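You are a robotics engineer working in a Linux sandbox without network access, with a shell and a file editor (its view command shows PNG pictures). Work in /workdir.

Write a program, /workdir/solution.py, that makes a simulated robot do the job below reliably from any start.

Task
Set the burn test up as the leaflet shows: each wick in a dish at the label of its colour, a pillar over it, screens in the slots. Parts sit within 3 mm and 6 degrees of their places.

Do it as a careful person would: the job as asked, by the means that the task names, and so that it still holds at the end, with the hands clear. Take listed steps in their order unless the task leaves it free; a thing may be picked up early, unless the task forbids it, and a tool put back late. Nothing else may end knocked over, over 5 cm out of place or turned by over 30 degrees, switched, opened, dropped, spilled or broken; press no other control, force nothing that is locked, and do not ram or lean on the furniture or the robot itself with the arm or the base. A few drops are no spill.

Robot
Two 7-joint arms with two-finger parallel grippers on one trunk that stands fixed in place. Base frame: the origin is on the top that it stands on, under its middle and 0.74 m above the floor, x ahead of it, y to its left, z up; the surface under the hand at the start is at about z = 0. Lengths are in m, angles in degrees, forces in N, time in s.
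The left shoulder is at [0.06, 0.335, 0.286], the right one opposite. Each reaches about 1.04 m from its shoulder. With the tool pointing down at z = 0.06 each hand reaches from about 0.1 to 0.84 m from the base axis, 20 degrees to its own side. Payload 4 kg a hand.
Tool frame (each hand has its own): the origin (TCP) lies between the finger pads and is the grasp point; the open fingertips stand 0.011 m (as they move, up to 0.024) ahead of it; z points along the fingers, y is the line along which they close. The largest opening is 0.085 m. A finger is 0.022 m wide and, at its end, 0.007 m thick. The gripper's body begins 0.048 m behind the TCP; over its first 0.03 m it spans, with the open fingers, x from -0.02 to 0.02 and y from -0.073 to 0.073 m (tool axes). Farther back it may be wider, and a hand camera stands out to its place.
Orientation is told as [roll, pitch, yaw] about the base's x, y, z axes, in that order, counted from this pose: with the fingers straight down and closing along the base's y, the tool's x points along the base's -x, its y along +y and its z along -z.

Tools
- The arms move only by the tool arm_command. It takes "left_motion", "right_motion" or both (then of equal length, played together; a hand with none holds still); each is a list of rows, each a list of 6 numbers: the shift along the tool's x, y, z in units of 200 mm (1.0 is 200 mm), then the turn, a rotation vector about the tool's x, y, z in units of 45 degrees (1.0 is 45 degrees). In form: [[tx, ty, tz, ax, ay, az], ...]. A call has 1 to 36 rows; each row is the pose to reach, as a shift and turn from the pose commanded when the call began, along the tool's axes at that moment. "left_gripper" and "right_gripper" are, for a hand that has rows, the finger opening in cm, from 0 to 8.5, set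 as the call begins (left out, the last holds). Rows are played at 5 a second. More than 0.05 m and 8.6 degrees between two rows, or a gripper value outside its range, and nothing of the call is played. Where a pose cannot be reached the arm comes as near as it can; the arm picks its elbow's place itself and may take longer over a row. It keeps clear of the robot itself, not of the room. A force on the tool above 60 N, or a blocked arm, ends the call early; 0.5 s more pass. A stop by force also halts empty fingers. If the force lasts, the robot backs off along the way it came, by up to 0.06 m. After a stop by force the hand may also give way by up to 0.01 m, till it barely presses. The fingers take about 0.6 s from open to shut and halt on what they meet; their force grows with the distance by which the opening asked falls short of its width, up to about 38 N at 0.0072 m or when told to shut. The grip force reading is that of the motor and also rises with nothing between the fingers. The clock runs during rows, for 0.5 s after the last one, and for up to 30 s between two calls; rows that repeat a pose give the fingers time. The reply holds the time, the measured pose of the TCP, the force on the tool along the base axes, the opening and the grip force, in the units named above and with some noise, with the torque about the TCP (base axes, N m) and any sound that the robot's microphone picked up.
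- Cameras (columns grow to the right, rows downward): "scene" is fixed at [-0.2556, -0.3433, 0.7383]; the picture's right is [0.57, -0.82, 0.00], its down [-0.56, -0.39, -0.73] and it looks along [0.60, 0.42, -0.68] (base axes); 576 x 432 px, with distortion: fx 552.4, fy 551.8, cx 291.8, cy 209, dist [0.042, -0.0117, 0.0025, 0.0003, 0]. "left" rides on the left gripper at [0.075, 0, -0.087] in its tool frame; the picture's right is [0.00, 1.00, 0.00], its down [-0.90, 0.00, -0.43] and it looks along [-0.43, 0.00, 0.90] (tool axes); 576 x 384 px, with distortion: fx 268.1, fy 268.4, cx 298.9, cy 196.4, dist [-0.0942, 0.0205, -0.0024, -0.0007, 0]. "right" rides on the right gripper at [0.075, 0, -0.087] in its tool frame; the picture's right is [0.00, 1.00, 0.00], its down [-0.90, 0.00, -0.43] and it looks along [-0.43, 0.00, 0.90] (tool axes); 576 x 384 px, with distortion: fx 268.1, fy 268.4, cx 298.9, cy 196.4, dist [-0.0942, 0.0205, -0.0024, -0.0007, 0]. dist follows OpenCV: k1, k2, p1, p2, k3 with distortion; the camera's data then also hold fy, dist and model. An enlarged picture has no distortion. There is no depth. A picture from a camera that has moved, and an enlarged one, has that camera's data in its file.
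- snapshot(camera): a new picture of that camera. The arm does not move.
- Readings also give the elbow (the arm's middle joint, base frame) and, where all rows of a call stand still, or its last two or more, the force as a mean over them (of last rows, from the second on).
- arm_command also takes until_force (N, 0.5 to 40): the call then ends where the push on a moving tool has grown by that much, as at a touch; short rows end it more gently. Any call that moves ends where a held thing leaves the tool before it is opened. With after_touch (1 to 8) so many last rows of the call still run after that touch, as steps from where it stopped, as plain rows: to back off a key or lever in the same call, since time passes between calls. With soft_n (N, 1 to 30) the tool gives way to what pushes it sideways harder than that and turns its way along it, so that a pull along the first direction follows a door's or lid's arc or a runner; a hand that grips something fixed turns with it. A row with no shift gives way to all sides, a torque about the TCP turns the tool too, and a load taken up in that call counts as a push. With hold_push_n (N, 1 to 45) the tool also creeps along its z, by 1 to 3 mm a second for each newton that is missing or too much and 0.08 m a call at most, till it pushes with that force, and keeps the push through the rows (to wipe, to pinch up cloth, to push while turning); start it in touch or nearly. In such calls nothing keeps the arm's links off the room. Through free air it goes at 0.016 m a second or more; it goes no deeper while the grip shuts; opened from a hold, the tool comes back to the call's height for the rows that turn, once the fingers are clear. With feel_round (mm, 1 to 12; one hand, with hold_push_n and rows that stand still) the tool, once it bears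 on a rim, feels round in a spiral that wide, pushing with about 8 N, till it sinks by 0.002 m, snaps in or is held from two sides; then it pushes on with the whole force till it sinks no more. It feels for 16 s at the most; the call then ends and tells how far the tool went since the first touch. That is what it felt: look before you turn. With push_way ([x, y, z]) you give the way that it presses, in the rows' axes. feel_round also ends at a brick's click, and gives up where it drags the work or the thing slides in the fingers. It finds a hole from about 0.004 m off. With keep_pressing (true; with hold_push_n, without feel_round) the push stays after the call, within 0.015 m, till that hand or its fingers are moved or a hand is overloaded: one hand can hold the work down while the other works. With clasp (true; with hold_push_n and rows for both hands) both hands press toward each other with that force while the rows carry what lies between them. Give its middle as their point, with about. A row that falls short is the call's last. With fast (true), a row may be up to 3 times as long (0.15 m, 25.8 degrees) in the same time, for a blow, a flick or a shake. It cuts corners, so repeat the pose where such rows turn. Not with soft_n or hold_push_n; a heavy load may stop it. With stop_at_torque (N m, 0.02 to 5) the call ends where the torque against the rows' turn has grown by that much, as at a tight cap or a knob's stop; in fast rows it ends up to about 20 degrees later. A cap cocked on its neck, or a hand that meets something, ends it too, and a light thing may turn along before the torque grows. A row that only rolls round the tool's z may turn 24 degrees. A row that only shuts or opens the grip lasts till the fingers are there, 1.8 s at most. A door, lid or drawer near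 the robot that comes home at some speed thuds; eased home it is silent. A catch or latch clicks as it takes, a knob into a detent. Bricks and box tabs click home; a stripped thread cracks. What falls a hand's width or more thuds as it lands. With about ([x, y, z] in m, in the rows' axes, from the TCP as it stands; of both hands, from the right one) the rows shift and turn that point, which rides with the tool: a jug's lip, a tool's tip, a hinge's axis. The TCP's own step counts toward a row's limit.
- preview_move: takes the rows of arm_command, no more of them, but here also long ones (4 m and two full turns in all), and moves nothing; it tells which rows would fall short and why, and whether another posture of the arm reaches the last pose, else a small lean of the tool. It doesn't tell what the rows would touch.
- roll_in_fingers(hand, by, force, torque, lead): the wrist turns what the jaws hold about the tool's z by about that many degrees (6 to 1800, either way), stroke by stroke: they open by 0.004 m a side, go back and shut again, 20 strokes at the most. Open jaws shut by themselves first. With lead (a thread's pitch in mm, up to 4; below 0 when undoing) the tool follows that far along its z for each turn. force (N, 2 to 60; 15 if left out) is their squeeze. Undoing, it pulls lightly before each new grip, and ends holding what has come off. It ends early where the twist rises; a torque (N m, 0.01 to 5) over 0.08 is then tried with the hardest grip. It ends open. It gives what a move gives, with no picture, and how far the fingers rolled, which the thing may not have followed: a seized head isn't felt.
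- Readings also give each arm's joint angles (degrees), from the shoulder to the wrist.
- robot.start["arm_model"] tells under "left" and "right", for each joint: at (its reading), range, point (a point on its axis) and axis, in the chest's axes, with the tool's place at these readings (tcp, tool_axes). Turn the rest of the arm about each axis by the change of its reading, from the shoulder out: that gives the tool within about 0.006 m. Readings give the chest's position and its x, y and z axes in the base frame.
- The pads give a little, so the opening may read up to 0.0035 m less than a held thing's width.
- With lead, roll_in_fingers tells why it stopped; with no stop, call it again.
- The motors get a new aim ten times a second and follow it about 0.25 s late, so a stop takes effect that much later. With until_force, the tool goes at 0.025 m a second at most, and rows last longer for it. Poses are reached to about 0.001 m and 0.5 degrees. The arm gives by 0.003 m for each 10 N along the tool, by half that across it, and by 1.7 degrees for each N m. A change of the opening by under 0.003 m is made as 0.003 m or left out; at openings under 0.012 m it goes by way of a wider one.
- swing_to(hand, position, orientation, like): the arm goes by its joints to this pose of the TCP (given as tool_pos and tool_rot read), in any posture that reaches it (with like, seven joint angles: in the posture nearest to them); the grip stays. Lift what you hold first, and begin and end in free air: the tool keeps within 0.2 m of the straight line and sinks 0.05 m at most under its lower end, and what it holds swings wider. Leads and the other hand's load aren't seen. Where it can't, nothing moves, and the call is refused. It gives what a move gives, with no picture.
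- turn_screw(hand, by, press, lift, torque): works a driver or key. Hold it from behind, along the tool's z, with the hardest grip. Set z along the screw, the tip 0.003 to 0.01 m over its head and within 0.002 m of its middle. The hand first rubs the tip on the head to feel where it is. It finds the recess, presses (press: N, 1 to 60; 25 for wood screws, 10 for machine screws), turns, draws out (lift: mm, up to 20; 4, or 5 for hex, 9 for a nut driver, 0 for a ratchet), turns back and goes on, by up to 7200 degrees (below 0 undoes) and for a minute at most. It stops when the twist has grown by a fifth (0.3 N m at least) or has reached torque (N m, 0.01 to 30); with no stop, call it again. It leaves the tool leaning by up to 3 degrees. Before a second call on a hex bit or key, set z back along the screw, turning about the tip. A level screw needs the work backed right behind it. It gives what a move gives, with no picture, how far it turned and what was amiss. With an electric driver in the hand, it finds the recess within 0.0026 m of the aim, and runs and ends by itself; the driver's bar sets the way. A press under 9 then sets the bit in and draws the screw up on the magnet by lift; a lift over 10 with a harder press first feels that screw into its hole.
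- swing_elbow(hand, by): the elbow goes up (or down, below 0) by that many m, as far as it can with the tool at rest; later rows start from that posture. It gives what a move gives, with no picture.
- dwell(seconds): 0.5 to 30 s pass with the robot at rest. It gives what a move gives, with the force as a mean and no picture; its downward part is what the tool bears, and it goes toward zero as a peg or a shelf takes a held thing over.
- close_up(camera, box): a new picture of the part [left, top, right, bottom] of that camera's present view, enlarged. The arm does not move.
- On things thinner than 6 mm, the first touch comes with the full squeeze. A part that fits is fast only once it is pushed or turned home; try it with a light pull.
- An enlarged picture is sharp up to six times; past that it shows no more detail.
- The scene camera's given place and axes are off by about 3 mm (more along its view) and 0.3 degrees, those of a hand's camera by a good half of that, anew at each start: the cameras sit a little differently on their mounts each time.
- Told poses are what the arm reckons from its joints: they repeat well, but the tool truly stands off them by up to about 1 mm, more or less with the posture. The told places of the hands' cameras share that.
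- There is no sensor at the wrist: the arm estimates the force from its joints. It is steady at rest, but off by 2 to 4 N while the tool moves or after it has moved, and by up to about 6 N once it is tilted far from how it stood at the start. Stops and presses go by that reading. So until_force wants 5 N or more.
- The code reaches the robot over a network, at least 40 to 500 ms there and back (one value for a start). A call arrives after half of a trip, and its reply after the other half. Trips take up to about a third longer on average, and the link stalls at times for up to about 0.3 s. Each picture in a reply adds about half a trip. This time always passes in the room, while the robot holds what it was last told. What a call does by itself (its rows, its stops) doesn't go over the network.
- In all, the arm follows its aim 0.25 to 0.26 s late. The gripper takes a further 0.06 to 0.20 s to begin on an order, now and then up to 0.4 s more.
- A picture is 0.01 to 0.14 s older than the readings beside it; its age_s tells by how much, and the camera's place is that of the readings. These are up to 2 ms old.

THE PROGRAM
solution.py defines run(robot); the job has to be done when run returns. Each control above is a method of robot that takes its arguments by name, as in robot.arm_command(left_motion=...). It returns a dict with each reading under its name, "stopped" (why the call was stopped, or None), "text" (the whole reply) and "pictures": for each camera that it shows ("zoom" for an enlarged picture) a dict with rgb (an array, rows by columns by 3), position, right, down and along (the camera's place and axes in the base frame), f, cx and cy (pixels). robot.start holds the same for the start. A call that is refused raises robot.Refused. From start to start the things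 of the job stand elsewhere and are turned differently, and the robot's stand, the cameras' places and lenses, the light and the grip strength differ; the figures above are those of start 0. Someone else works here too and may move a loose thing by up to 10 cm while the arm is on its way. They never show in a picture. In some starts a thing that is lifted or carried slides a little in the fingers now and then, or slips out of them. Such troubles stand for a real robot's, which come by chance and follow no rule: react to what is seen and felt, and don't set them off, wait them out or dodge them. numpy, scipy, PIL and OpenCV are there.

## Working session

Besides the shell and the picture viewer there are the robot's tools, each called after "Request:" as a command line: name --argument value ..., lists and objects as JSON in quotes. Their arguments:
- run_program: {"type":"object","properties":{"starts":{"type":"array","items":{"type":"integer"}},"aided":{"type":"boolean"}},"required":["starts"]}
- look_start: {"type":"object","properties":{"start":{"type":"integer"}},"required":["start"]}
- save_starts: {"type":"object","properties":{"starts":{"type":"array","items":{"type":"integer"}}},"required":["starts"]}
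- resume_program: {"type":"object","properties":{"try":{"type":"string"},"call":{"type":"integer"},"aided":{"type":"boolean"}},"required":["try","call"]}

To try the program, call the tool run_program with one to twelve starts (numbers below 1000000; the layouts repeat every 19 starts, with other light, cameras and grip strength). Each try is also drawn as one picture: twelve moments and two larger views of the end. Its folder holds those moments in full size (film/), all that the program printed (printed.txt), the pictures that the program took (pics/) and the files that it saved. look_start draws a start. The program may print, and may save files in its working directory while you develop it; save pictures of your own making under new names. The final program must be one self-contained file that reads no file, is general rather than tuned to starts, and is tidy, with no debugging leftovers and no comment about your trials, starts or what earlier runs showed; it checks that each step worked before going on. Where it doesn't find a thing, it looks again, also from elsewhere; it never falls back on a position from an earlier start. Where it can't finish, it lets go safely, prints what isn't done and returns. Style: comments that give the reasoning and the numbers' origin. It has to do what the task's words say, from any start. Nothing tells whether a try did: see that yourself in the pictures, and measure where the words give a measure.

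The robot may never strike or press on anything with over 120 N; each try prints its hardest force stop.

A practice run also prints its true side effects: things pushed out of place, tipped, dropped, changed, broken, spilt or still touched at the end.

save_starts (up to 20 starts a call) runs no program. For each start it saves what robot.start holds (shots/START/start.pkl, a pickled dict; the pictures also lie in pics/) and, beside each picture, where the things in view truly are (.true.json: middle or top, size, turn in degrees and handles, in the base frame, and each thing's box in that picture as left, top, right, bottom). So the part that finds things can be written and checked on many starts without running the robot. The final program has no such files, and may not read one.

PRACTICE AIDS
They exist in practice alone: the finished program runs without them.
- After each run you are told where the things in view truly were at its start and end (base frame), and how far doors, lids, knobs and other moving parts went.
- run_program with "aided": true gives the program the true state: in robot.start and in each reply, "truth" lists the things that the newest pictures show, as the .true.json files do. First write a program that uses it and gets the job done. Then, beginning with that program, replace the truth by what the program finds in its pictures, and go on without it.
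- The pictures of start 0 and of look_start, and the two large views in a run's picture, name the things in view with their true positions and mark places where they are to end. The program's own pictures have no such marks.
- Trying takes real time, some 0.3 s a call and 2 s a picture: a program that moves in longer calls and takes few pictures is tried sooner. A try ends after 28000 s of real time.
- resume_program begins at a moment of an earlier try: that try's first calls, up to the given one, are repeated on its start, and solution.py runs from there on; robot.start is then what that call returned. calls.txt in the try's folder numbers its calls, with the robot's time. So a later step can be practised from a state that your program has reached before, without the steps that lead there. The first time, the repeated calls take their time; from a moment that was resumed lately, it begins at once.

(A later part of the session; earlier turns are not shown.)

```bash
cd /workdir; cat src/g_job.py
```

```text
# ---------------------------------------------------------------------------------------------
# The job
# ---------------------------------------------------------------------------------------------
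# Where the hands take their survey pictures, above all things.
SURVEY_HEIGHT = 0.32
SWEEPS = {"left": [(0.44, 0.48), (0.44, 0.30), (0.33, 0.26), (0.22, 0.30), (0.22, 0.48), (0.33, 0.52)],
          "right": [(0.44, -0.16), (0.44, 0.02), (0.33, 0.08), (0.22, 0.04), (0.22, -0.14), (0.33, -0.18)]}
TOUCH = 7  # N; the force reading is off by up to 4 N while the arm moves
# How far short of its seat a part may be let go. A dish has only 0.6 mm of play, but one that
# rests on the recess's rim tips in when it is free; so does a wick's tab in its conical seat.
SHORT = {"dish": 10 * MM, "wick": 3.5 * MM, "pillar": 3.5 * MM, "screen": 5 * MM}
# The task allows 3 mm and 6 degrees; the rest is left for the error of the check itself.
MOST_OFF, MOST_TILT = 2.2 * MM, 4.5
MOST_TROUBLES, MOST_MOVES = 5, 22


def box_round(part, margin):
    half = HALF[part.kind] + margin
    return place(part.pose, corners((-half, -half, -margin), (half, half, HEIGHT[part.kind] + margin)))


def sits(part, goal):
    """Whether a part is at its place; a screen may face either way."""
    turned = angle_between(part.pose[:3, 0], goal.pose[:3, 0]) if part.kind == "screen" else 0
    return (part.colour == goal.colour and gap_between(part.middle, goal.middle) < MOST_OFF
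            and max(tilt_of(part.pose), min(turned, 180 - turned)) < MOST_TILT)


class Job:
    def __init__(self, robot):
        self.robot, self.arms = robot, [Arm(robot, hand) for hand in HANDS]
        self.room, self.slabs, self.outline = None, {}, None
        # Seats are parts in the slab's frame, in the order of the leaflet.
        self.seats, self.filled, self.loose = [], set(), []
        self.misses = []  # where a part was looked or reached for in vain
        self.surveys = self.moves = 0

    # What is known
    def on_slab(self, seat, slab=None):
        return Part(seat.kind, (self.slabs["left"] if slab is None else slab) @ seat.pose, seat.colour)

    def open_seats(self, kind=None):
        return [seat for seat in self.seats if seat not in self.filled and kind in (None, seat.kind)]

    def space(self, arm, without=None):
        parts = [part for part in self.loose if part is not without] + [self.on_slab(seat) for seat in self.filled]
        return Space(self.room, arm, self.other(arm), parts)

    def other(self, arm):
        return self.arms[arm is self.arms[0]]

    def travel(self, arm, goal):
        """Takes an open hand to a pose, once the other one is out of the way."""
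        other = self.other(arm)
        for mover, pose in [(other, other.park)] * (not other.parked) + [(arm, goal)]:
            route = self.space(mover).route(pose)
            if not route:
                raise Trouble(f"the {mover.hand} arm finds no free way")
            start, end, like = route
            if start[2, 3] > mover.aim[2, 3]:
                mover.move([start])
            mover.swing(end, like)
            if end[2, 3] > pose[2, 3]:
                mover.move([pose])

    # Looking
    def sweep(self, arm):
        """Wide pictures of the arm's half of the table; each new survey looks from other sides."""
        heading, views = (0, 40, -40)[self.surveys % 3], []
        poses = [upright_tool((x, y, SURVEY_HEIGHT), heading) for x, y in SWEEPS[arm.hand]]
        arm.follow([raised(arm.aim, SURVEY_HEIGHT)], **{f"{arm.hand}_gripper": 100 * OPEN})
        arm.swing(poses[0], arm.posture(poses[0]))
        for pose in poses:
            arm.follow([pose])
            views.append(arm.look())
        arm.follow([arm.park])
        return views

    def circle(self, arm, height):
        """Wide pictures of the slab from three sides."""
        views = []
        for heading in (80, 0, -80):
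            pose = upright_tool(self.slabs[arm.hand][:3, 3] + height * UP, heading)
            if self.space(arm).route(pose):
                self.travel(arm, pose)
                views.append(arm.look())
        return views

    def survey(self):
        """Finds the slab and all parts that are not known to be in their places."""
        views = [view for arm in sorted(self.arms, key=lambda arm: arm.parked) for view in self.sweep(arm)]
        self.surveys += 1
        found = find_slab(views)
        if not found:
            raise Trouble("the slab is not in sight")
        slab, labels = found
        if not self.seats:
            self.room, self.outline = Room(views, slab), slab_outline(labels)
            self.seats = [Part(kind, pose_of((x, RECESS_Y, SEATED[kind])), colour if kind == "wick" else "")
                          for kind in ("dish", "wick", "pillar") for x, colour in zip(RECESS_X, labels)]
            self.seats += [Part("screen", pose_of((x, SLOT_Y, SEATED["screen"]), about("z", 90))) for x in SLOT_X]
        if not self.slabs or gap_between(*(place(pose, corners_2d(SLAB_HALF) @ np.eye(2, 3)) for pose in (slab, self.slabs["left"]))).max() > 4 * MM:
            self.slabs = dict.fromkeys(HANDS, slab)
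            for arm in self.arms:
                own = [view for view in views if view.hand == arm.hand] + self.circle(arm, 0.16)
                self.slabs[arm.hand] = calibrate(own, self.outline, slab)
        if self.filled:
            views += self.check()
        self.loose, placed = [], [self.on_slab(seat) for seat in self.filled]
        for kind in HALF:
            wanted = [seat.colour for seat in self.open_seats(kind)]
            found = find_parts(kind, views, self.room) if wanted else []
            for part in sorted(found, key=lambda part: sum(gap_between(miss, part.middle) < 20 * MM for miss in self.misses)):
                known = any(other.kind == kind and gap_between(other.middle, part.middle) < 15 * MM for other in placed)
                if part.colour in wanted and not known:
                    wanted.remove(part.colour)
                    self.loose.append(part)
        self.room.furnish(slab, self.loose)
        self.loose = [self.room.rested(part) for part in self.loose]
        for part in list(self.loose):
            if part.kind == "pillar" and lies(part.pose):
                self.tell_ends(part)

    def tell_ends(self, pillar):
        """Looks at one end of a lying pillar from about 45 degrees, to see whether the funnel is there."""
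        heading = np.degrees(np.arctan2(pillar.pose[1, 2], pillar.pose[0, 2]))
        poses = [upright_tool(pillar.middle + about("z", way) @ [0.14, 0, 0.12], way)
                 for way in heading + np.array([0, 30, -30, 180, 150, 210])]
        for space, pose in sorted(itertools.product(map(self.space, self.arms), poses),
                                  key=lambda option: option[0].cost(option[1], hand_boxes(OPEN, OPEN))):
            if space.route(pose):
                self.travel(space.arm, pose)
                pillar.pose = self.sighted(pillar, space.arm.look(box_round(pillar, 8 * MM))).pose
                return

    def slab_in(self, views, hidden_by=()):
        """The slab as one hand sees it just now. Only its part in the pictures is exact."""
        known = self.slabs[views[0].hand]
        slab, edges = fit(self.outline, known, views, (1.5, 1.5, 0.3, 0, 0, 0.3), known[:3, 3], hidden_by=hidden_by)
        if score_of(edges) < 0.3:
            raise Trouble("the slab is not where it was")
        return slab

    def sighted(self, part, view):
        """The part as a close picture shows it. What rests flat has a known height and tilt."""
        flat = tilt_of(part.pose) < 1 or lies(part.pose)
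        seen, score = refit(part, [view], (3, 3, 0.7, 0.7, 0.7, 2) if flat else (3, 3, 2, 2, 2, 2))
        if score < SEEN_FREE:
            self.misses.append(part.middle)
            raise Trouble(f"the {part.name} is not where it was")
        return right_way_round(seen, view) if part.kind == "pillar" else seen

    # Handling
    def take(self, plan, seen):
        """Grips the part where it has just been seen."""
        arm, grip = plan.arm, GRIPS[seen.kind]
        plan.source = seen.pose @ inverse(plan.part.pose) @ plan.source
        grasp = grasp_of(self.room, seen.kind, plan.source, plan.lean)
        plan.grasp = plan.grasp if grasp is None else grasp
        pick = plan.source @ plan.grasp
        arm.move([backed(pick)], **{f"{arm.hand}_gripper": 100 * grip.wide})
        if lies(seen.pose) and seen.kind == "wick":
            # The stem lies under 6 mm high, and the arm's height is only good to 1 mm: feel the ground.
            arm.move([shifted(pick, 2 * MM * UP)], step=0.005, until_force=TOUCH + 3)
            arm.follow([shifted(pick, -4 * MM * UP)], step=0.6 * MM, until_force=TOUCH)
            arm.move([shifted(arm.aim, FLOOR * UP)])
        else:
            arm.move([pick], step=0.005, until_force=TOUCH + 3)
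        plan.grasp = inverse(plan.source) @ arm.tool
        arm.grip(grip.shut)
        if not self.holds(plan):
            self.misses.append(seen.middle)
            raise Trouble(f"the fingers missed the {seen.name}")

    @staticmethod
    def holds(plan):
        """Empty fingers reach the opening asked; the pads give by up to 3.5 mm."""
        grip = GRIPS[plan.part.kind]
        return grip.shut + 1.2 * MM < plan.arm.gap < grip.width + 2.5 * MM

    def measure(self, plan, target):
        """Updates the grasp from a picture of the held part over its seat, and returns the target
        as that picture shows it. The part can only have slid or turned in the plane of the pads."""
        arm = plan.arm
        held = Part(plan.part.kind, arm.tool @ inverse(plan.grasp), plan.part.colour)
        view = arm.look(np.vstack([box_round(held, 5 * MM), target[:3, 3] + corners((-0.05, -0.05, 0.01), (0.05, 0.05, 0.01))]))
        held.pose = view.tool @ inverse(plan.grasp)
        held, score = refit(held, [view], (2, 0.4, 2, 0.5, 5, 0.5), view.tool[:3, :3], place(view.tool, PAD_HALF * UP))
        if not self.holds(plan) or score < SEEN_PARTLY:
            raise Trouble(f"the {held.name} is not in the fingers as it was")
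        plan.grasp = inverse(held.pose) @ view.tool
        slab = self.slab_in([view], [place(held.pose, HULLS[held.kind])])
        return slab @ inverse(self.slabs["left"]) @ plan.target

    def lower(self, plan, target):
        """Lets the part down by touch, to 2 mm past the target. Returns how high it stays over that."""
        arm = plan.arm
        way = (arm.tool @ inverse(plan.grasp))[2, 3] - target[2, 3] + 2 * MM
        arm.follow([shifted(arm.aim, -way * UP)], step=max(way / 35, 1.5 * MM), until_force=TOUCH)
        return (arm.tool @ inverse(plan.grasp))[2, 3] - target[2, 3]

    def hook_in(self, plan, target):
        """The slot has no chamfer and less play than the arm strays by. So one corner goes in first,
        6 mm deep. It is slid 1.5 mm further than the slot's end lets it (about 4 N), and the screen is
        stood up about it, guided by the walls. Returns whether all that went freely."""
        if self.lower(plan, corner_first(target, 4 * MM)) > 0.5 * MM:
            return False
        way = [corner_first(target, 6 * MM, -2 * MM, lean) for lean in (12, 9, 6, 3, 0)] + [corner_first(target, 8 * MM, 0, 0)]
        return not plan.arm.follow(way @ plan.grasp, step=2 * MM, until_force=2 * TOUCH)

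    def seat(self, plan):
        """Brings the held part from over its seat into it. Each new try aims a little to one side."""
        arm, kind, target = plan.arm, plan.part.kind, plan.target
        for side in np.array([0, 0.6, -0.6, 0, 1.2, -1.2]) * MM:
            for _ in range(2):
                target = self.measure(plan, target) @ pose_of((0, side, 0))
                arm.move([poised(kind, target) @ plan.grasp])
            if (kind != "screen" or self.hook_in(plan, target)) and self.lower(plan, target) < SHORT[kind]:
                return
            arm.move([raised(arm.aim, (poised(kind, target) @ plan.grasp)[2, 3] + 5 * MM)])
        raise Trouble(f"the {plan.part.name} does not go in")

    def put_back(self, plan):
        """Takes a held part back along its way and sets it down where it came from."""
        arm = plan.arm
        nearest = np.argmin([gap_between(pose[:2, 3], arm.tool[:2, 3]) for pose in plan.carry])
        arm.follow([*plan.carry[nearest::-1], shifted(plan.source, 20 * MM * UP) @ plan.grasp], until_force=TOUCH + 8)
        self.lower(plan, plan.source)

    def release(self, plan):
        """Opens at rest, draws back along the fingers, and opens wide to clear the camera's view."""
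        arm, grip = plan.arm, GRIPS[plan.part.kind]
        arm.grip(grip.wide)
        arm.follow([backed(arm.aim)], step=0.015)
        arm.grip(OPEN)

    def transfer(self, plan, seat):
        """Takes a part to its seat or, without one, to a station, and looks how it ended up."""
        arm = plan.arm
        self.travel(arm, backed(plan.source @ plan.grasp))
        seen = self.sighted(plan.part, arm.look(box_round(plan.part, 8 * MM)))
        if angle_between(seen.pose[:3, 2], plan.part.pose[:3, 2]) > 15:
            plan.part.pose = seen.pose  # the next step plans anew
            return
        try:
            self.take(plan, seen)
            arm.move(plan.carry, step=0.025, turn=6)
            if seat:
                self.seat(plan)
            else:
                arm.move([shifted(plan.target, 12 * MM * UP) @ plan.grasp])
                self.lower(plan, plan.target)
        except (Trouble, self.robot.Refused):
            if self.holds(plan):
                self.put_back(plan)
            if arm.gap < OPEN - 5 * MM:
                self.release(plan)
            raise
        self.release(plan)
        self.loose.remove(plan.part)
        put = Part(plan.goal.kind, plan.target, plan.goal.colour)
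        view = arm.look(box_round(put, 40 * MM if seat else 15 * MM))
        if not seat:
            self.loose.append(self.room.rested(self.sighted(put, view)))
        elif not self.confirm(seat, [view], self.slab_in([view], [place(put.pose, HULLS[put.kind])])):
            raise Trouble(f"the {seat.name} is not at its place")

    def confirm(self, seat, views, slab):
        """Records a seat as filled if its part sits in it, and the part as loose if it is askew.
        Returns whether the part is there at all."""
        goal = self.on_slab(seat, slab)
        seen, score = refit(goal, views, (2, 2, 2, 5, 5, 1))
        seen = right_way_round(seen, views[0]) if seat.kind == "pillar" else seen
        self.filled.discard(seat)
        if score > SEEN_PARTLY and sits(seen, goal):
            self.filled.add(seat)
        elif score > SEEN_PARTLY:
            self.loose.append(seen)
        return score > SEEN_PARTLY

    def step(self):
        """Moves one part of the kind that is due."""
        kind = self.open_seats()[0].kind
        seats = {self.on_slab(seat): seat for seat in self.open_seats(kind)}
        parts = [part for part in self.loose if part.kind == kind]
        if not parts:
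            raise Trouble(f"a {self.open_seats()[0].name} is not in sight")
        plan = next_plan(lambda part: [self.space(arm, part) for arm in self.arms], parts, list(seats))
        if not plan:
            raise Trouble(f"there is no free way to move a {kind}")
        self.transfer(plan, seats.get(plan.goal))

    def check(self):
        """Looks from three sides whether all that was placed still sits. Under a pillar, dish and wick are caught."""
        middle = self.slabs["left"][:3, 3]
        views = self.circle(min(self.arms, key=lambda arm: abs(gap_between(arm.model_points[0], middle) - 0.4)), 0.2)
        if not views:
            raise Trouble("there is no free way to look at the slab")
        slab, covered = self.slab_in(views), [seat.pose[0, 3] for seat in self.filled if seat.kind == "pillar"]
        for seat in [seat for seat in self.filled if seat.kind == "pillar" or seat.pose[0, 3] not in covered]:
            if not self.confirm(seat, views, slab):
                print(f"A {seat.name} is no longer at its place.")
        return views

    def work(self):
        self.survey()
        while self.open_seats() and self.moves < MOST_MOVES:
            self.moves += 1
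            self.step()
            if not self.open_seats():
                self.check()


def run(robot):
    job = Job(robot)
    for _ in range(MOST_TROUBLES):
        try:
            job.work()
            break
        except (Trouble, robot.Refused) as trouble:
            print(f"Trouble: {trouble}")
    for arm in job.arms:
        arm.follow([raised(arm.aim, SURVEY_HEIGHT)])
    if job.seats and not job.open_seats():
        print("The burn test is set up.")
    else:
        print("Not done:", ", ".join(seat.name for seat in job.open_seats()) or "all of it")
```

```bash
cd /workdir; cat src/a_head.py src/b_fit.py
```

```text
"""Sets up the wick burn test: dishes, wicks, pillars and screens go onto the slab in that order.

The hand cameras survey the table, and every part is located by fitting its outline to the
pictures. For each part a grasp is chosen that the arm can reach, clear of everything else, both
where the part lies and at its place; so lying and leaning parts are stood up on the way. The held
part and the slab are measured in one picture just before the part is set down by touch.

Lengths are in m and angles in degrees. A pose is a 4 x 4 matrix in the base frame. The frame of
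a part has its origin in the middle of its foot and its z up its axis.
"""
import itertools
from dataclasses import dataclass

import cv2
import numpy as np
from scipy import ndimage
from scipy.spatial.distance import cdist
from scipy.spatial.transform import Rotation

MM = 1e-3
UP = np.array([0.0, 0.0, 1.0])
HANDS = ("left", "right")

# ---------------------------------------------------------------------------------------------
# The things of the job. Sizes were measured in enlarged pictures, depths by touch.
# ---------------------------------------------------------------------------------------------
# The slab's frame lies on the table under its middle: x along the row of recesses, labels at -y.
SLAB_HALF = np.array([140, 55]) * MM
SLAB_TOP = 24 * MM
RECESS_X, RECESS_Y, RECESS_R = np.array([-100, 0, 100]) * MM, 8 * MM, 27.6 * MM
LABEL_Y, LABEL_HALF = -39 * MM, np.array([30, 11]) * MM
SLOT_X, SLOT_Y, SLOT_HALF = np.array([-50, 50]) * MM, 4 * MM, np.array([2.1, 40.6]) * MM
BOARD_TOP = 9 * MM

# Half the width (the radius of the round ones) and the height of each kind of part.
HALF = {"dish": 27 * MM, "wick": 10 * MM, "pillar": 19 * MM, "screen": 40 * MM}
HEIGHT = {"dish": 20 * MM, "wick": 68 * MM, "pillar": 52 * MM, "screen": 95 * MM}
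# How high its foot stands when it is in its place: the recess is 9 mm deep, the seat for the
# wick's tab lies 4 mm and the dish's floor 7 mm over the dish's foot, and the slot is 15 mm deep.
SEATED = {"dish": 15 * MM, "wick": 19 * MM, "pillar": 22 * MM, "screen": 9 * MM}
DISH_BORE, STEM_R, SCREEN_HALF_THICK = 24 * MM, 1.35 * MM, 1.5 * MM
LYING_WICK_SLOPE = (HALF["wick"] - STEM_R) / HEIGHT["wick"]

# Colours as weights on the logarithms of R, G and B. They sum to zero, so exposure and shade cancel.
HUES = {"red": np.array([1.0, -1.0, 0.0]), "green": np.array([-0.7, 1.0, -0.3]),
        "blue": np.array([-0.8, -0.2, 1.0])}
YELLOW = np.array([-0.5, 1.5, -1.0])
WHITE = np.full(3, 1 / 3)
# A soft lens washes the colour out of a thin stem sooner than its darkness, so both count.
STEM_HUES = {colour: hue - 0.35 * WHITE for colour, hue in HUES.items()}


@dataclass(eq=False)
class Part:
    kind: str
    pose: np.ndarray
    colour: str = ""

    @property
    def name(self):
        return f"{self.colour} {self.kind}".strip()

    @property
    def middle(self):
        return place(self.pose, UP * HEIGHT[self.kind] / 2)


# ---------------------------------------------------------------------------------------------
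# Geometry
# ---------------------------------------------------------------------------------------------
def unit(v):
    return v / np.maximum(np.linalg.norm(v, axis=-1, keepdims=True), 1e-12)


def pose_of(position=(0, 0, 0), turn=np.eye(3)):
    pose = np.eye(4)
    pose[:3, :3], pose[:3, 3] = turn, position
    return pose


def about(axis, degrees):
    """The rotation matrix for a turn about the x, y or z axis."""
    return Rotation.from_euler(axis, degrees, degrees=True).as_matrix()


def place(pose, points):
    return points @ pose[:3, :3].T + pose[:3, 3]


def inverse(pose):
    return pose_of(-pose[:3, :3].T @ pose[:3, 3], pose[:3, :3].T)


def shifted(pose, shift):
    return pose_of(pose[:3, 3] + shift, pose[:3, :3])


def twisted(pose, twist, pivot):
    """The pose turned by the rotation vector twist[3:] about pivot, then shifted by twist[:3]."""
    turn = Rotation.from_rotvec(twist[3:]).as_matrix()
    return pose_of(pivot + twist[:3] - turn @ pivot, turn) @ pose


def least_turn(a, b):
    """The smallest rotation that takes direction a to direction b."""
    return Rotation.align_vectors([b], [a])[0].as_matrix()


def angle_between(a, b):
    return np.degrees(np.arccos(np.clip(np.sum(unit(a) * unit(b), axis=-1), -1, 1)))


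def tilt_of(pose):
    return angle_between(pose[:3, 2], UP)


def turn_between(a, b):
    """The angle between the orientations of two poses."""
    return np.degrees(Rotation.from_matrix(a[:3, :3].T @ b[:3, :3]).magnitude())


def gap_between(a, b):
    return np.linalg.norm(a - b, axis=-1)


def corners_2d(half):
    return np.array([(-1, -1), (1, -1), (1, 1), (-1, 1)]) * half


def corners(low, high):
    return np.stack(np.meshgrid(*zip(low, high), indexing="ij"), -1).reshape(-1, 3)


# ---------------------------------------------------------------------------------------------
# The hand, as boxes in the tool frame (measured in pictures of the other hand)
# ---------------------------------------------------------------------------------------------
PAD_HALF = 11 * MM
TOOL_DOWN = np.diag([-1.0, 1.0, -1.0])  # the tool's axes at roll, pitch and yaw 0


def tip_of(gap):
    """How far the fingertips stand ahead of the TCP: they swing on a 57 mm link, which gives the
    stated 11 mm when open and 24 mm when shut."""
    return 24.2 * MM - 57 * MM * (1 - np.sqrt(1 - ((gap / 2 - 6 * MM) / (57 * MM)) ** 2))


def finger_boxes(shut, wide):
    """The room that pads, finger backs, knuckles and links take between two openings."""
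    inner, outer, tip, back = shut / 2 / MM, wide / 2 / MM, tip_of(shut) / MM, tip_of(wide) / MM
    boxes = np.array([[[-11, inner, back - 38], [11, outer + 7, tip]],
                      [[-8, inner + 7, back - 44], [8, outer + 13, tip - 6]],
                      [[-14, inner, back - 58], [14, outer + 32, tip - 42]],
                      [[-20, 0, -85], [20, 67, tip - 58]]]) * MM
    mirrored = boxes.copy()
    mirrored[:, :, 1] = -boxes[:, ::-1, 1]
    return np.concatenate([boxes, mirrored])


# Palm, body, cable box, camera and the vision module behind it.
BODY_BOXES = np.array([[[-20, -42, -100], [20, 42, -48]], [[-38, -38, -150], [38, 38, -95]],
                       [[-56, -14, -125], [-29, 14, -82]], [[30, -15, -135], [100, 15, -82]],
                       [[35, -47, -175], [82, 47, -135]]]) * MM


# ---------------------------------------------------------------------------------------------
# Pictures, and outlines fitted to them
# ---------------------------------------------------------------------------------------------
def camera_of(picture):
    axes = np.column_stack([picture[key] for key in ("right", "down", "along")])
    return pose_of(picture["position"], Rotation.from_matrix(axes).as_matrix())


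class View:
    """An enlarged (so undistorted) picture of a hand camera."""

    def __init__(self, picture, hand, tool, gap, mount):
        self.hand, self.tool, self.mount = hand, tool, mount
        self.f, self.centre = picture["f"], np.array([picture["cx"], picture["cy"]])
        self.told = camera_of(picture)
        # The offset of 15 grey levels keeps the grain of dark areas from growing in the logarithm.
        self.log = cv2.GaussianBlur(np.log(picture["rgb"].astype(np.float32) + 15), (0, 0), 0.8)
        self.size = np.array(self.log.shape[1::-1])
        self.clear = np.ones(self.log.shape[:2], np.uint8)
        for low, high in finger_boxes(gap, gap)[[0, 1, 2, 4, 5, 6]]:
            self.cover(self.clear, place(tool, corners(low - 0.5 * MM, high + 0.5 * MM)))

    @property
    def camera(self):
        """The told pose, corrected by the hand's mount error (shared by all views of that hand)."""
        return self.told @ self.mount

    def project(self, points):
        local = place(inverse(self.camera), points)
        depth = np.maximum(local[..., 2:], 0.01)
        return self.f * local[..., :2] / depth + self.centre, depth[..., 0]

    def ray(self, pixel):
        return unit(self.camera[:3, :3] @ np.append((pixel - self.centre) / self.f, 1))

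    def cover(self, mask, points):
        """Blanks the convex hull of these points in a mask."""
        cv2.fillConvexPoly(mask, cv2.convexHull(np.rint(self.project(points)[0]).astype(np.int32)), 0)

    def read(self, image, pixels):
        """Bilinear samples of an image at a 2-D array of pixels; zero outside of it."""
        return cv2.remap(image, pixels.astype(np.float32), None, cv2.INTER_LINEAR)

    def shows(self, pixels, mask=None):
        inside = np.all((pixels > 3) & (pixels < self.size - 4), axis=-1)
        u, v = np.moveaxis(np.clip(np.rint(pixels), 0, self.size - 1).astype(int), -1, 0)
        return inside & ((self.clear if mask is None else mask)[v, u] > 0)


# An outline is an array of samples [point, direction of the edge, hue], made for an eye in the
# thing's frame. With a hue, only a fall of that hue toward the edge's right counts as an edge.
def line(a, b, count, hue=(0, 0, 0)):
    a, b = np.asarray(a, float), np.asarray(b, float)
    points = a + (np.arange(count)[:, None] + 0.5) / count * (b - a)
    return np.hstack([points, np.tile(np.append(unit(b - a), hue), (count, 1))])


def ring(radius, z, count):
    angle = (np.arange(count) + 0.5) * 2 * np.pi / count
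    cos, sin, zero = np.cos(angle), np.sin(angle), np.zeros(count)
    return np.column_stack([radius * cos, radius * sin, zero + z, -sin, cos] + [zero] * 4)


def rectangle(x, y, half, z, pitch, hue=(0, 0, 0)):
    ends = [np.array([x + dx, y + dy, z]) for dx, dy in corners_2d(half)]
    return np.vstack([line(a, b, max(4, int(gap_between(a, b) / pitch)), hue)
                      for a, b in zip(ends, ends[1:] + ends[:1])])


def flanks(radius, low, high, eye, count, hue=(0, 0, 0)):
    """The two straight edges of a cylinder's silhouette."""
    toward = unit(eye * [1, 1, 0])
    cos = min(radius / max(np.hypot(*eye[:2]), 1e-6), 1)
    ahead, side = radius * cos * toward, radius * np.sqrt(1 - cos ** 2) * np.cross(UP, toward)
    return np.vstack([line(ahead + side + low * UP, ahead + side + high * UP, count, hue),
                      line(ahead - side + high * UP, ahead - side + low * UP, count, hue)])


def facing(samples, eye):
    """Those samples of a ring at which the cylinder's wall faces the eye."""
    return samples[np.sum((eye - samples[:, :3])[:, :2] * samples[:, :2], axis=1) > 0]


def dish_outline(eye):
    """The wall begins over a chamfer of 1.5 mm."""
    radius, top = HALF["dish"], HEIGHT["dish"]
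    foot = ring(radius, 1.5 * MM, 40)
    if eye[2] < top:
        return np.vstack([foot if eye[2] < 0 else facing(foot, eye), facing(ring(radius, top, 48), eye)])
    # The conical seat in the floor shows where the line of sight clears the wall.
    seat = ring(12.5 * MM, 7 * MM, 24)
    sight = eye - seat[:, :3]
    at_rim = seat[:, :2] + sight[:, :2] * (top - seat[:, 2:3]) / sight[:, 2:]
    return np.vstack([ring(radius, top, 48), ring(DISH_BORE, top, 48), facing(foot, eye),
                      seat[np.linalg.norm(at_rim, axis=1) < DISH_BORE - MM]])


def pillar_outline(eye):
    """The foot has a funnel 16 mm wide, the top a chamfer of 1 mm and the 3.8 mm bore."""
    radius, top = HALF["pillar"], HEIGHT["pillar"]
    foot, shoulder = ring(radius, 0, 40), ring(radius, top - MM, 40)
    samples = [flanks(radius, 3 * MM, top - 3 * MM, eye, 16)] if np.hypot(*eye[:2]) > 2 * radius else []
    samples += [foot, ring(8 * MM, 0, 16)] if eye[2] < 0 else [facing(foot, eye)]
    if eye[2] > top:
        samples += [facing(shoulder, -eye), facing(ring(radius - MM, top, 40), eye), ring(1.9 * MM, top, 12)]
    else:
        samples += [facing(shoulder, eye)]
    return np.vstack(samples)


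def wick_outline(eye, colour):
    """The tab, the coloured stem above its 6.5 mm collar, and the stem's two ends."""
    hue, top, collar = STEM_HUES[colour], HEIGHT["wick"], 6.5 * MM
    toward = unit(eye * [1, 1, 0])
    side = 0.5 * STEM_R * np.cross(UP, toward)
    # Of each round end the picture shows the half that sticks out farthest.
    tip = top * UP - STEM_R * toward * (1 if eye[2] > top else -1)
    root = collar * UP + STEM_R * toward
    # Seen edge-on, the tab is just a stroke that any straight edge could stand in for.
    tab = ring(HALF["wick"], 0.8 * MM, 10 + int(26 * abs(unit(eye)[2])))
    return np.vstack([tab, flanks(STEM_R, 9 * MM, top - MM, eye, 24, hue),
                      line(tip + side, tip - side, 5, hue), line(root - side, root + side, 3, hue)])


def screen_outline(eye):
    """The faces mirror their surroundings, but the top edge shines. Of the upright edges those
    count that belong to a face which is turned to the eye. Seen edge-on, as in the fingers, the
    lower end of the near edge shows too, lighter than the slot behind it."""
    half, top = np.array([HALF["screen"], SCREEN_HALF_THICK]), HEIGHT["screen"]
    samples = [rectangle(0, 0, half, top, 3 * MM, WHITE)]
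    for corner in corners_2d(half):
        if np.any(np.sign(corner) * eye[:2] > half):
            samples.append(line([*corner, 20 * MM], [*corner, top - 3 * MM], 10))
    if abs(eye[1]) < 10 * MM < abs(eye[0]) - half[0]:
        x, y = np.sign(eye[0]) * half * [1, 0.6]
        samples += [line((x, -y, 0), (x, y, 0), 8, WHITE)]
        samples += [line((x, y, 2 * MM), (x, y, 20 * MM), 5) for y in (-half[1], half[1])]
    return np.vstack(samples)


def slab_outline(labels):
    samples = [rectangle(0, 0, SLAB_HALF, SLAB_TOP, 10 * MM)]
    samples += [rectangle(x, SLOT_Y, SLOT_HALF, SLAB_TOP, 5 * MM) for x in SLOT_X]
    samples += [rectangle(x, LABEL_Y, LABEL_HALF, SLAB_TOP, 3 * MM, HUES[colour])
                for x, colour in zip(RECESS_X, labels)]
    samples = np.vstack(samples)
    return lambda eye: samples


def outline_of(part):
    if part.kind == "wick":
        return lambda eye: wick_outline(eye, part.colour)
    return {"dish": dish_outline, "pillar": pillar_outline, "screen": screen_outline}[part.kind]


BLOOM = 1.1  # leaves the labels and slots their true size in the pictures
RANDOM = np.random.default_rng(0)
PEAKS = 5  # edges kept for each sample
FAINT_EDGE = 0.03  # change of log colour per pixel that counts half; the grain gives about 0.01


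@dataclass
class Edges:
    """What the pictures show across each visible sample of an outline. Offsets are in m at the
    sample's depth; a small motion of the sample changes them by its part along the normal."""
    points: np.ndarray
    normals: np.ndarray
    offsets: np.ndarray
    weights: np.ndarray
    blur: np.ndarray
    tinted: np.ndarray

    @staticmethod
    def join(many):
        return Edges(*(np.concatenate(field_) for field_ in zip(*(vars(e).values() for e in many))))

    def slopes(self, pivot):
        """How the offsets depend on a twist about the pivot."""
        return np.hstack([self.normals, np.cross(self.points - pivot, self.normals)])

    def support(self):
        """For each sample, how well an edge backs it where it now lies (0 to 1)."""
        return np.max(self.weights * np.exp(-0.5 * (self.offsets / self.blur[:, None]) ** 2), axis=1)


def find_edges(outline, pose, view, span, hidden_by=()):
    """Searches a view for edges up to span to both sides of the outline."""
    camera, mask = view.camera, view.clear.copy()
    for points in hidden_by:
        view.cover(mask, points)
    samples = outline(place(inverse(pose), camera[:3, 3]))
    samples = samples[view.shows(view.project(place(pose, samples[:, :3]))[0], mask)]
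    points, hues = place(pose, samples[:, :3]), samples[:, 6:]
    if not len(points):
        return Edges(points, points, np.zeros((0, PEAKS)), np.zeros((0, PEAKS)), np.zeros(0), np.zeros(0, bool))
    pixels, depth = view.project(points)
    normals = unit(np.cross(points - camera[:3, 3], samples[:, 3:6] @ pose[:3, :3].T))
    across = normals @ camera[:3, :2]
    pixel = depth / view.f * np.linalg.norm(across, axis=1)
    reach = int(np.clip(span / np.median(pixel), 5, 80)) + 2
    steps = np.arange(-reach, reach + 1)
    profile = pixels[:, None] + steps[:, None] * unit(across)[:, None]
    colours = view.read(view.log, profile)
    fall = (colours[:, :-2] - colours[:, 2:]) / 2
    grey = fall.mean(axis=2)
    # Without a hue any change counts; one of colour counts more than one of shade.
    plain = np.sqrt(grey ** 2 + 2 * np.sum((fall - grey[..., None]) ** 2, axis=2))
    tinted = hues.any(axis=1)
    strength = np.where(tinted[:, None], np.einsum("msc,mc->ms", fall, hues), plain)
    before, here, after = strength[:, :-2], strength[:, 1:-1], strength[:, 2:]
    peaks = np.where((here > before) & (here >= after) & view.shows(profile[:, 2:-2], mask), np.maximum(here, 0), 0)
    # A parabola places the peak between pixels. The lens blurs light, not its logarithm, which
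    # pushes the peak to the dark side by about its slope times its width squared: take that back.
    bend = np.maximum(2 * here - before - after, 1e-6)
    exact = steps[2:-2] + np.clip((0.5 * (after - before) - BLOOM * grey[:, 1:-1] * here) / bend, -1.5, 1.5)
    best = np.argsort(-peaks, axis=1)[:, :PEAKS]
    peaks, exact = np.take_along_axis(peaks, best, 1), np.take_along_axis(exact, best, 1)
    # The told poses of the camera are good to about 0.3 mm from one view to the next.
    return Edges(points, normals, exact * pixel[:, None], peaks ** 2 / (peaks ** 2 + FAINT_EDGE ** 2),
                 np.hypot(0.8 * pixel, 0.3 * MM), tinted)


def settle(edges, slopes, prior, starts, span):
    """The step that lays the samples on their edges, in units of the expected spread.

    Each start is drawn to the nearest strong edges within a window that narrows from span down to
    the blur (so outliers drop out); the start that ends with most support wins. prior is the way
    that has been gone already, which costs its square."""
    # Neighbouring samples share their errors, so each one counts as a quarter of a measurement.
    scaled = slopes / (2 * edges.blur[:, None])
    products = (scaled[:, :, None] * scaled[:, None, :]).reshape(len(scaled), -1)
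    steps, size = starts, len(prior)
    for share in (0.3, 0.2, 0.12, 0.06, 0, 0):
        misses = edges.offsets - (steps @ slopes.T)[..., None]
        pulls = edges.weights * np.exp(-0.5 * (misses / np.maximum(share * span, edges.blur)[:, None]) ** 2)
        best = pulls.argmax(axis=2)[..., None]
        miss, pull = np.take_along_axis(misses, best, 2)[..., 0], np.take_along_axis(pulls, best, 2)[..., 0]
        normal = (pull @ products).reshape(-1, size, size) + np.eye(size)
        slope = (pull * miss / (2 * edges.blur)) @ scaled - (prior + steps)
        steps = steps + np.linalg.solve(normal, slope[..., None])[..., 0]
    return steps[np.argmax(pull.sum(axis=1) - np.sum((prior + steps) ** 2, axis=1))]


def fit(outline, pose, views, spread, pivot, axes=np.eye(3), hidden_by=()):
    """Fits an outline to the views. spread gives the expected error along (mm) and about (degrees)
    the axes through the pivot. Returns the pose and the edges that are found there."""
    spread = np.append(np.multiply(spread[:3], MM), np.radians(spread[3:]))
    basis = np.kron(np.eye(2), axes) * spread
    size = np.max(gap_between(place(pose, outline(UP)[:, :3]), pivot))
    span = 2.5 * np.hypot(spread[:3].max(), 0.7 * size * spread[3:].max())
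    way = np.zeros(6)
    for share, count in ((1, 48), (0.4, 12), (0.1, 1)):
        edges = Edges.join([find_edges(outline, pose, view, share * span, hidden_by) for view in views])
        if len(edges.points) < 12:
            return pose, edges
        starts = share * RANDOM.standard_normal((count, 6)) * (np.arange(count) > 0)[:, None]
        step = settle(edges, edges.slopes(pivot) @ basis, way, starts, share * span / 2)
        twist = basis @ step
        pose, pivot, way = twisted(pose, twist, pivot), pivot + twist[:3], way + step
    return pose, Edges.join([find_edges(outline, pose, view, 0, hidden_by) for view in views])


def score_of(edges):
    """The share of an outline that the pictures back."""
    return edges.support().mean() if len(edges.points) >= 12 else 0.0


def calibrate(views, outline, slab):
    """Corrects the mount of one hand's camera (told to about 2 mm and 0.2 degrees) from views of
    the slab at several turns of the wrist, and returns the slab's pose as that hand sees it."""
    mount, way = views[0].mount, np.zeros(9)
    spread = np.append(np.array([2, 2, 3, 5, 5]) * MM, np.radians([0.2, 0.2, 0.2, 2]))
    for span in np.array([10, 6, 3, 1, 0]) * MM:
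        found, slopes = [], []
        for view in views:
            edges, camera = find_edges(outline, slab, view, span), view.camera
            by_camera = -edges.slopes(camera[:3, 3]) @ np.kron(np.eye(2), camera[:3, :3])
            by_slab = edges.slopes(slab[:3, 3])
            found.append(edges)
            slopes.append(np.hstack([by_camera[:, :3], by_slab[:, :2], by_camera[:, 3:], by_slab[:, 5:]]))
        step = settle(Edges.join(found), np.vstack(slopes) * spread, way, np.zeros((1, 9)), span)
        way, change = way + step, step * spread
        mount[:] = mount @ pose_of(change[:3], Rotation.from_rotvec(change[5:8]).as_matrix())
        slab = twisted(slab, np.array([*change[3:5], 0, 0, 0, change[8]]), slab[:3, 3])
    return slab
```

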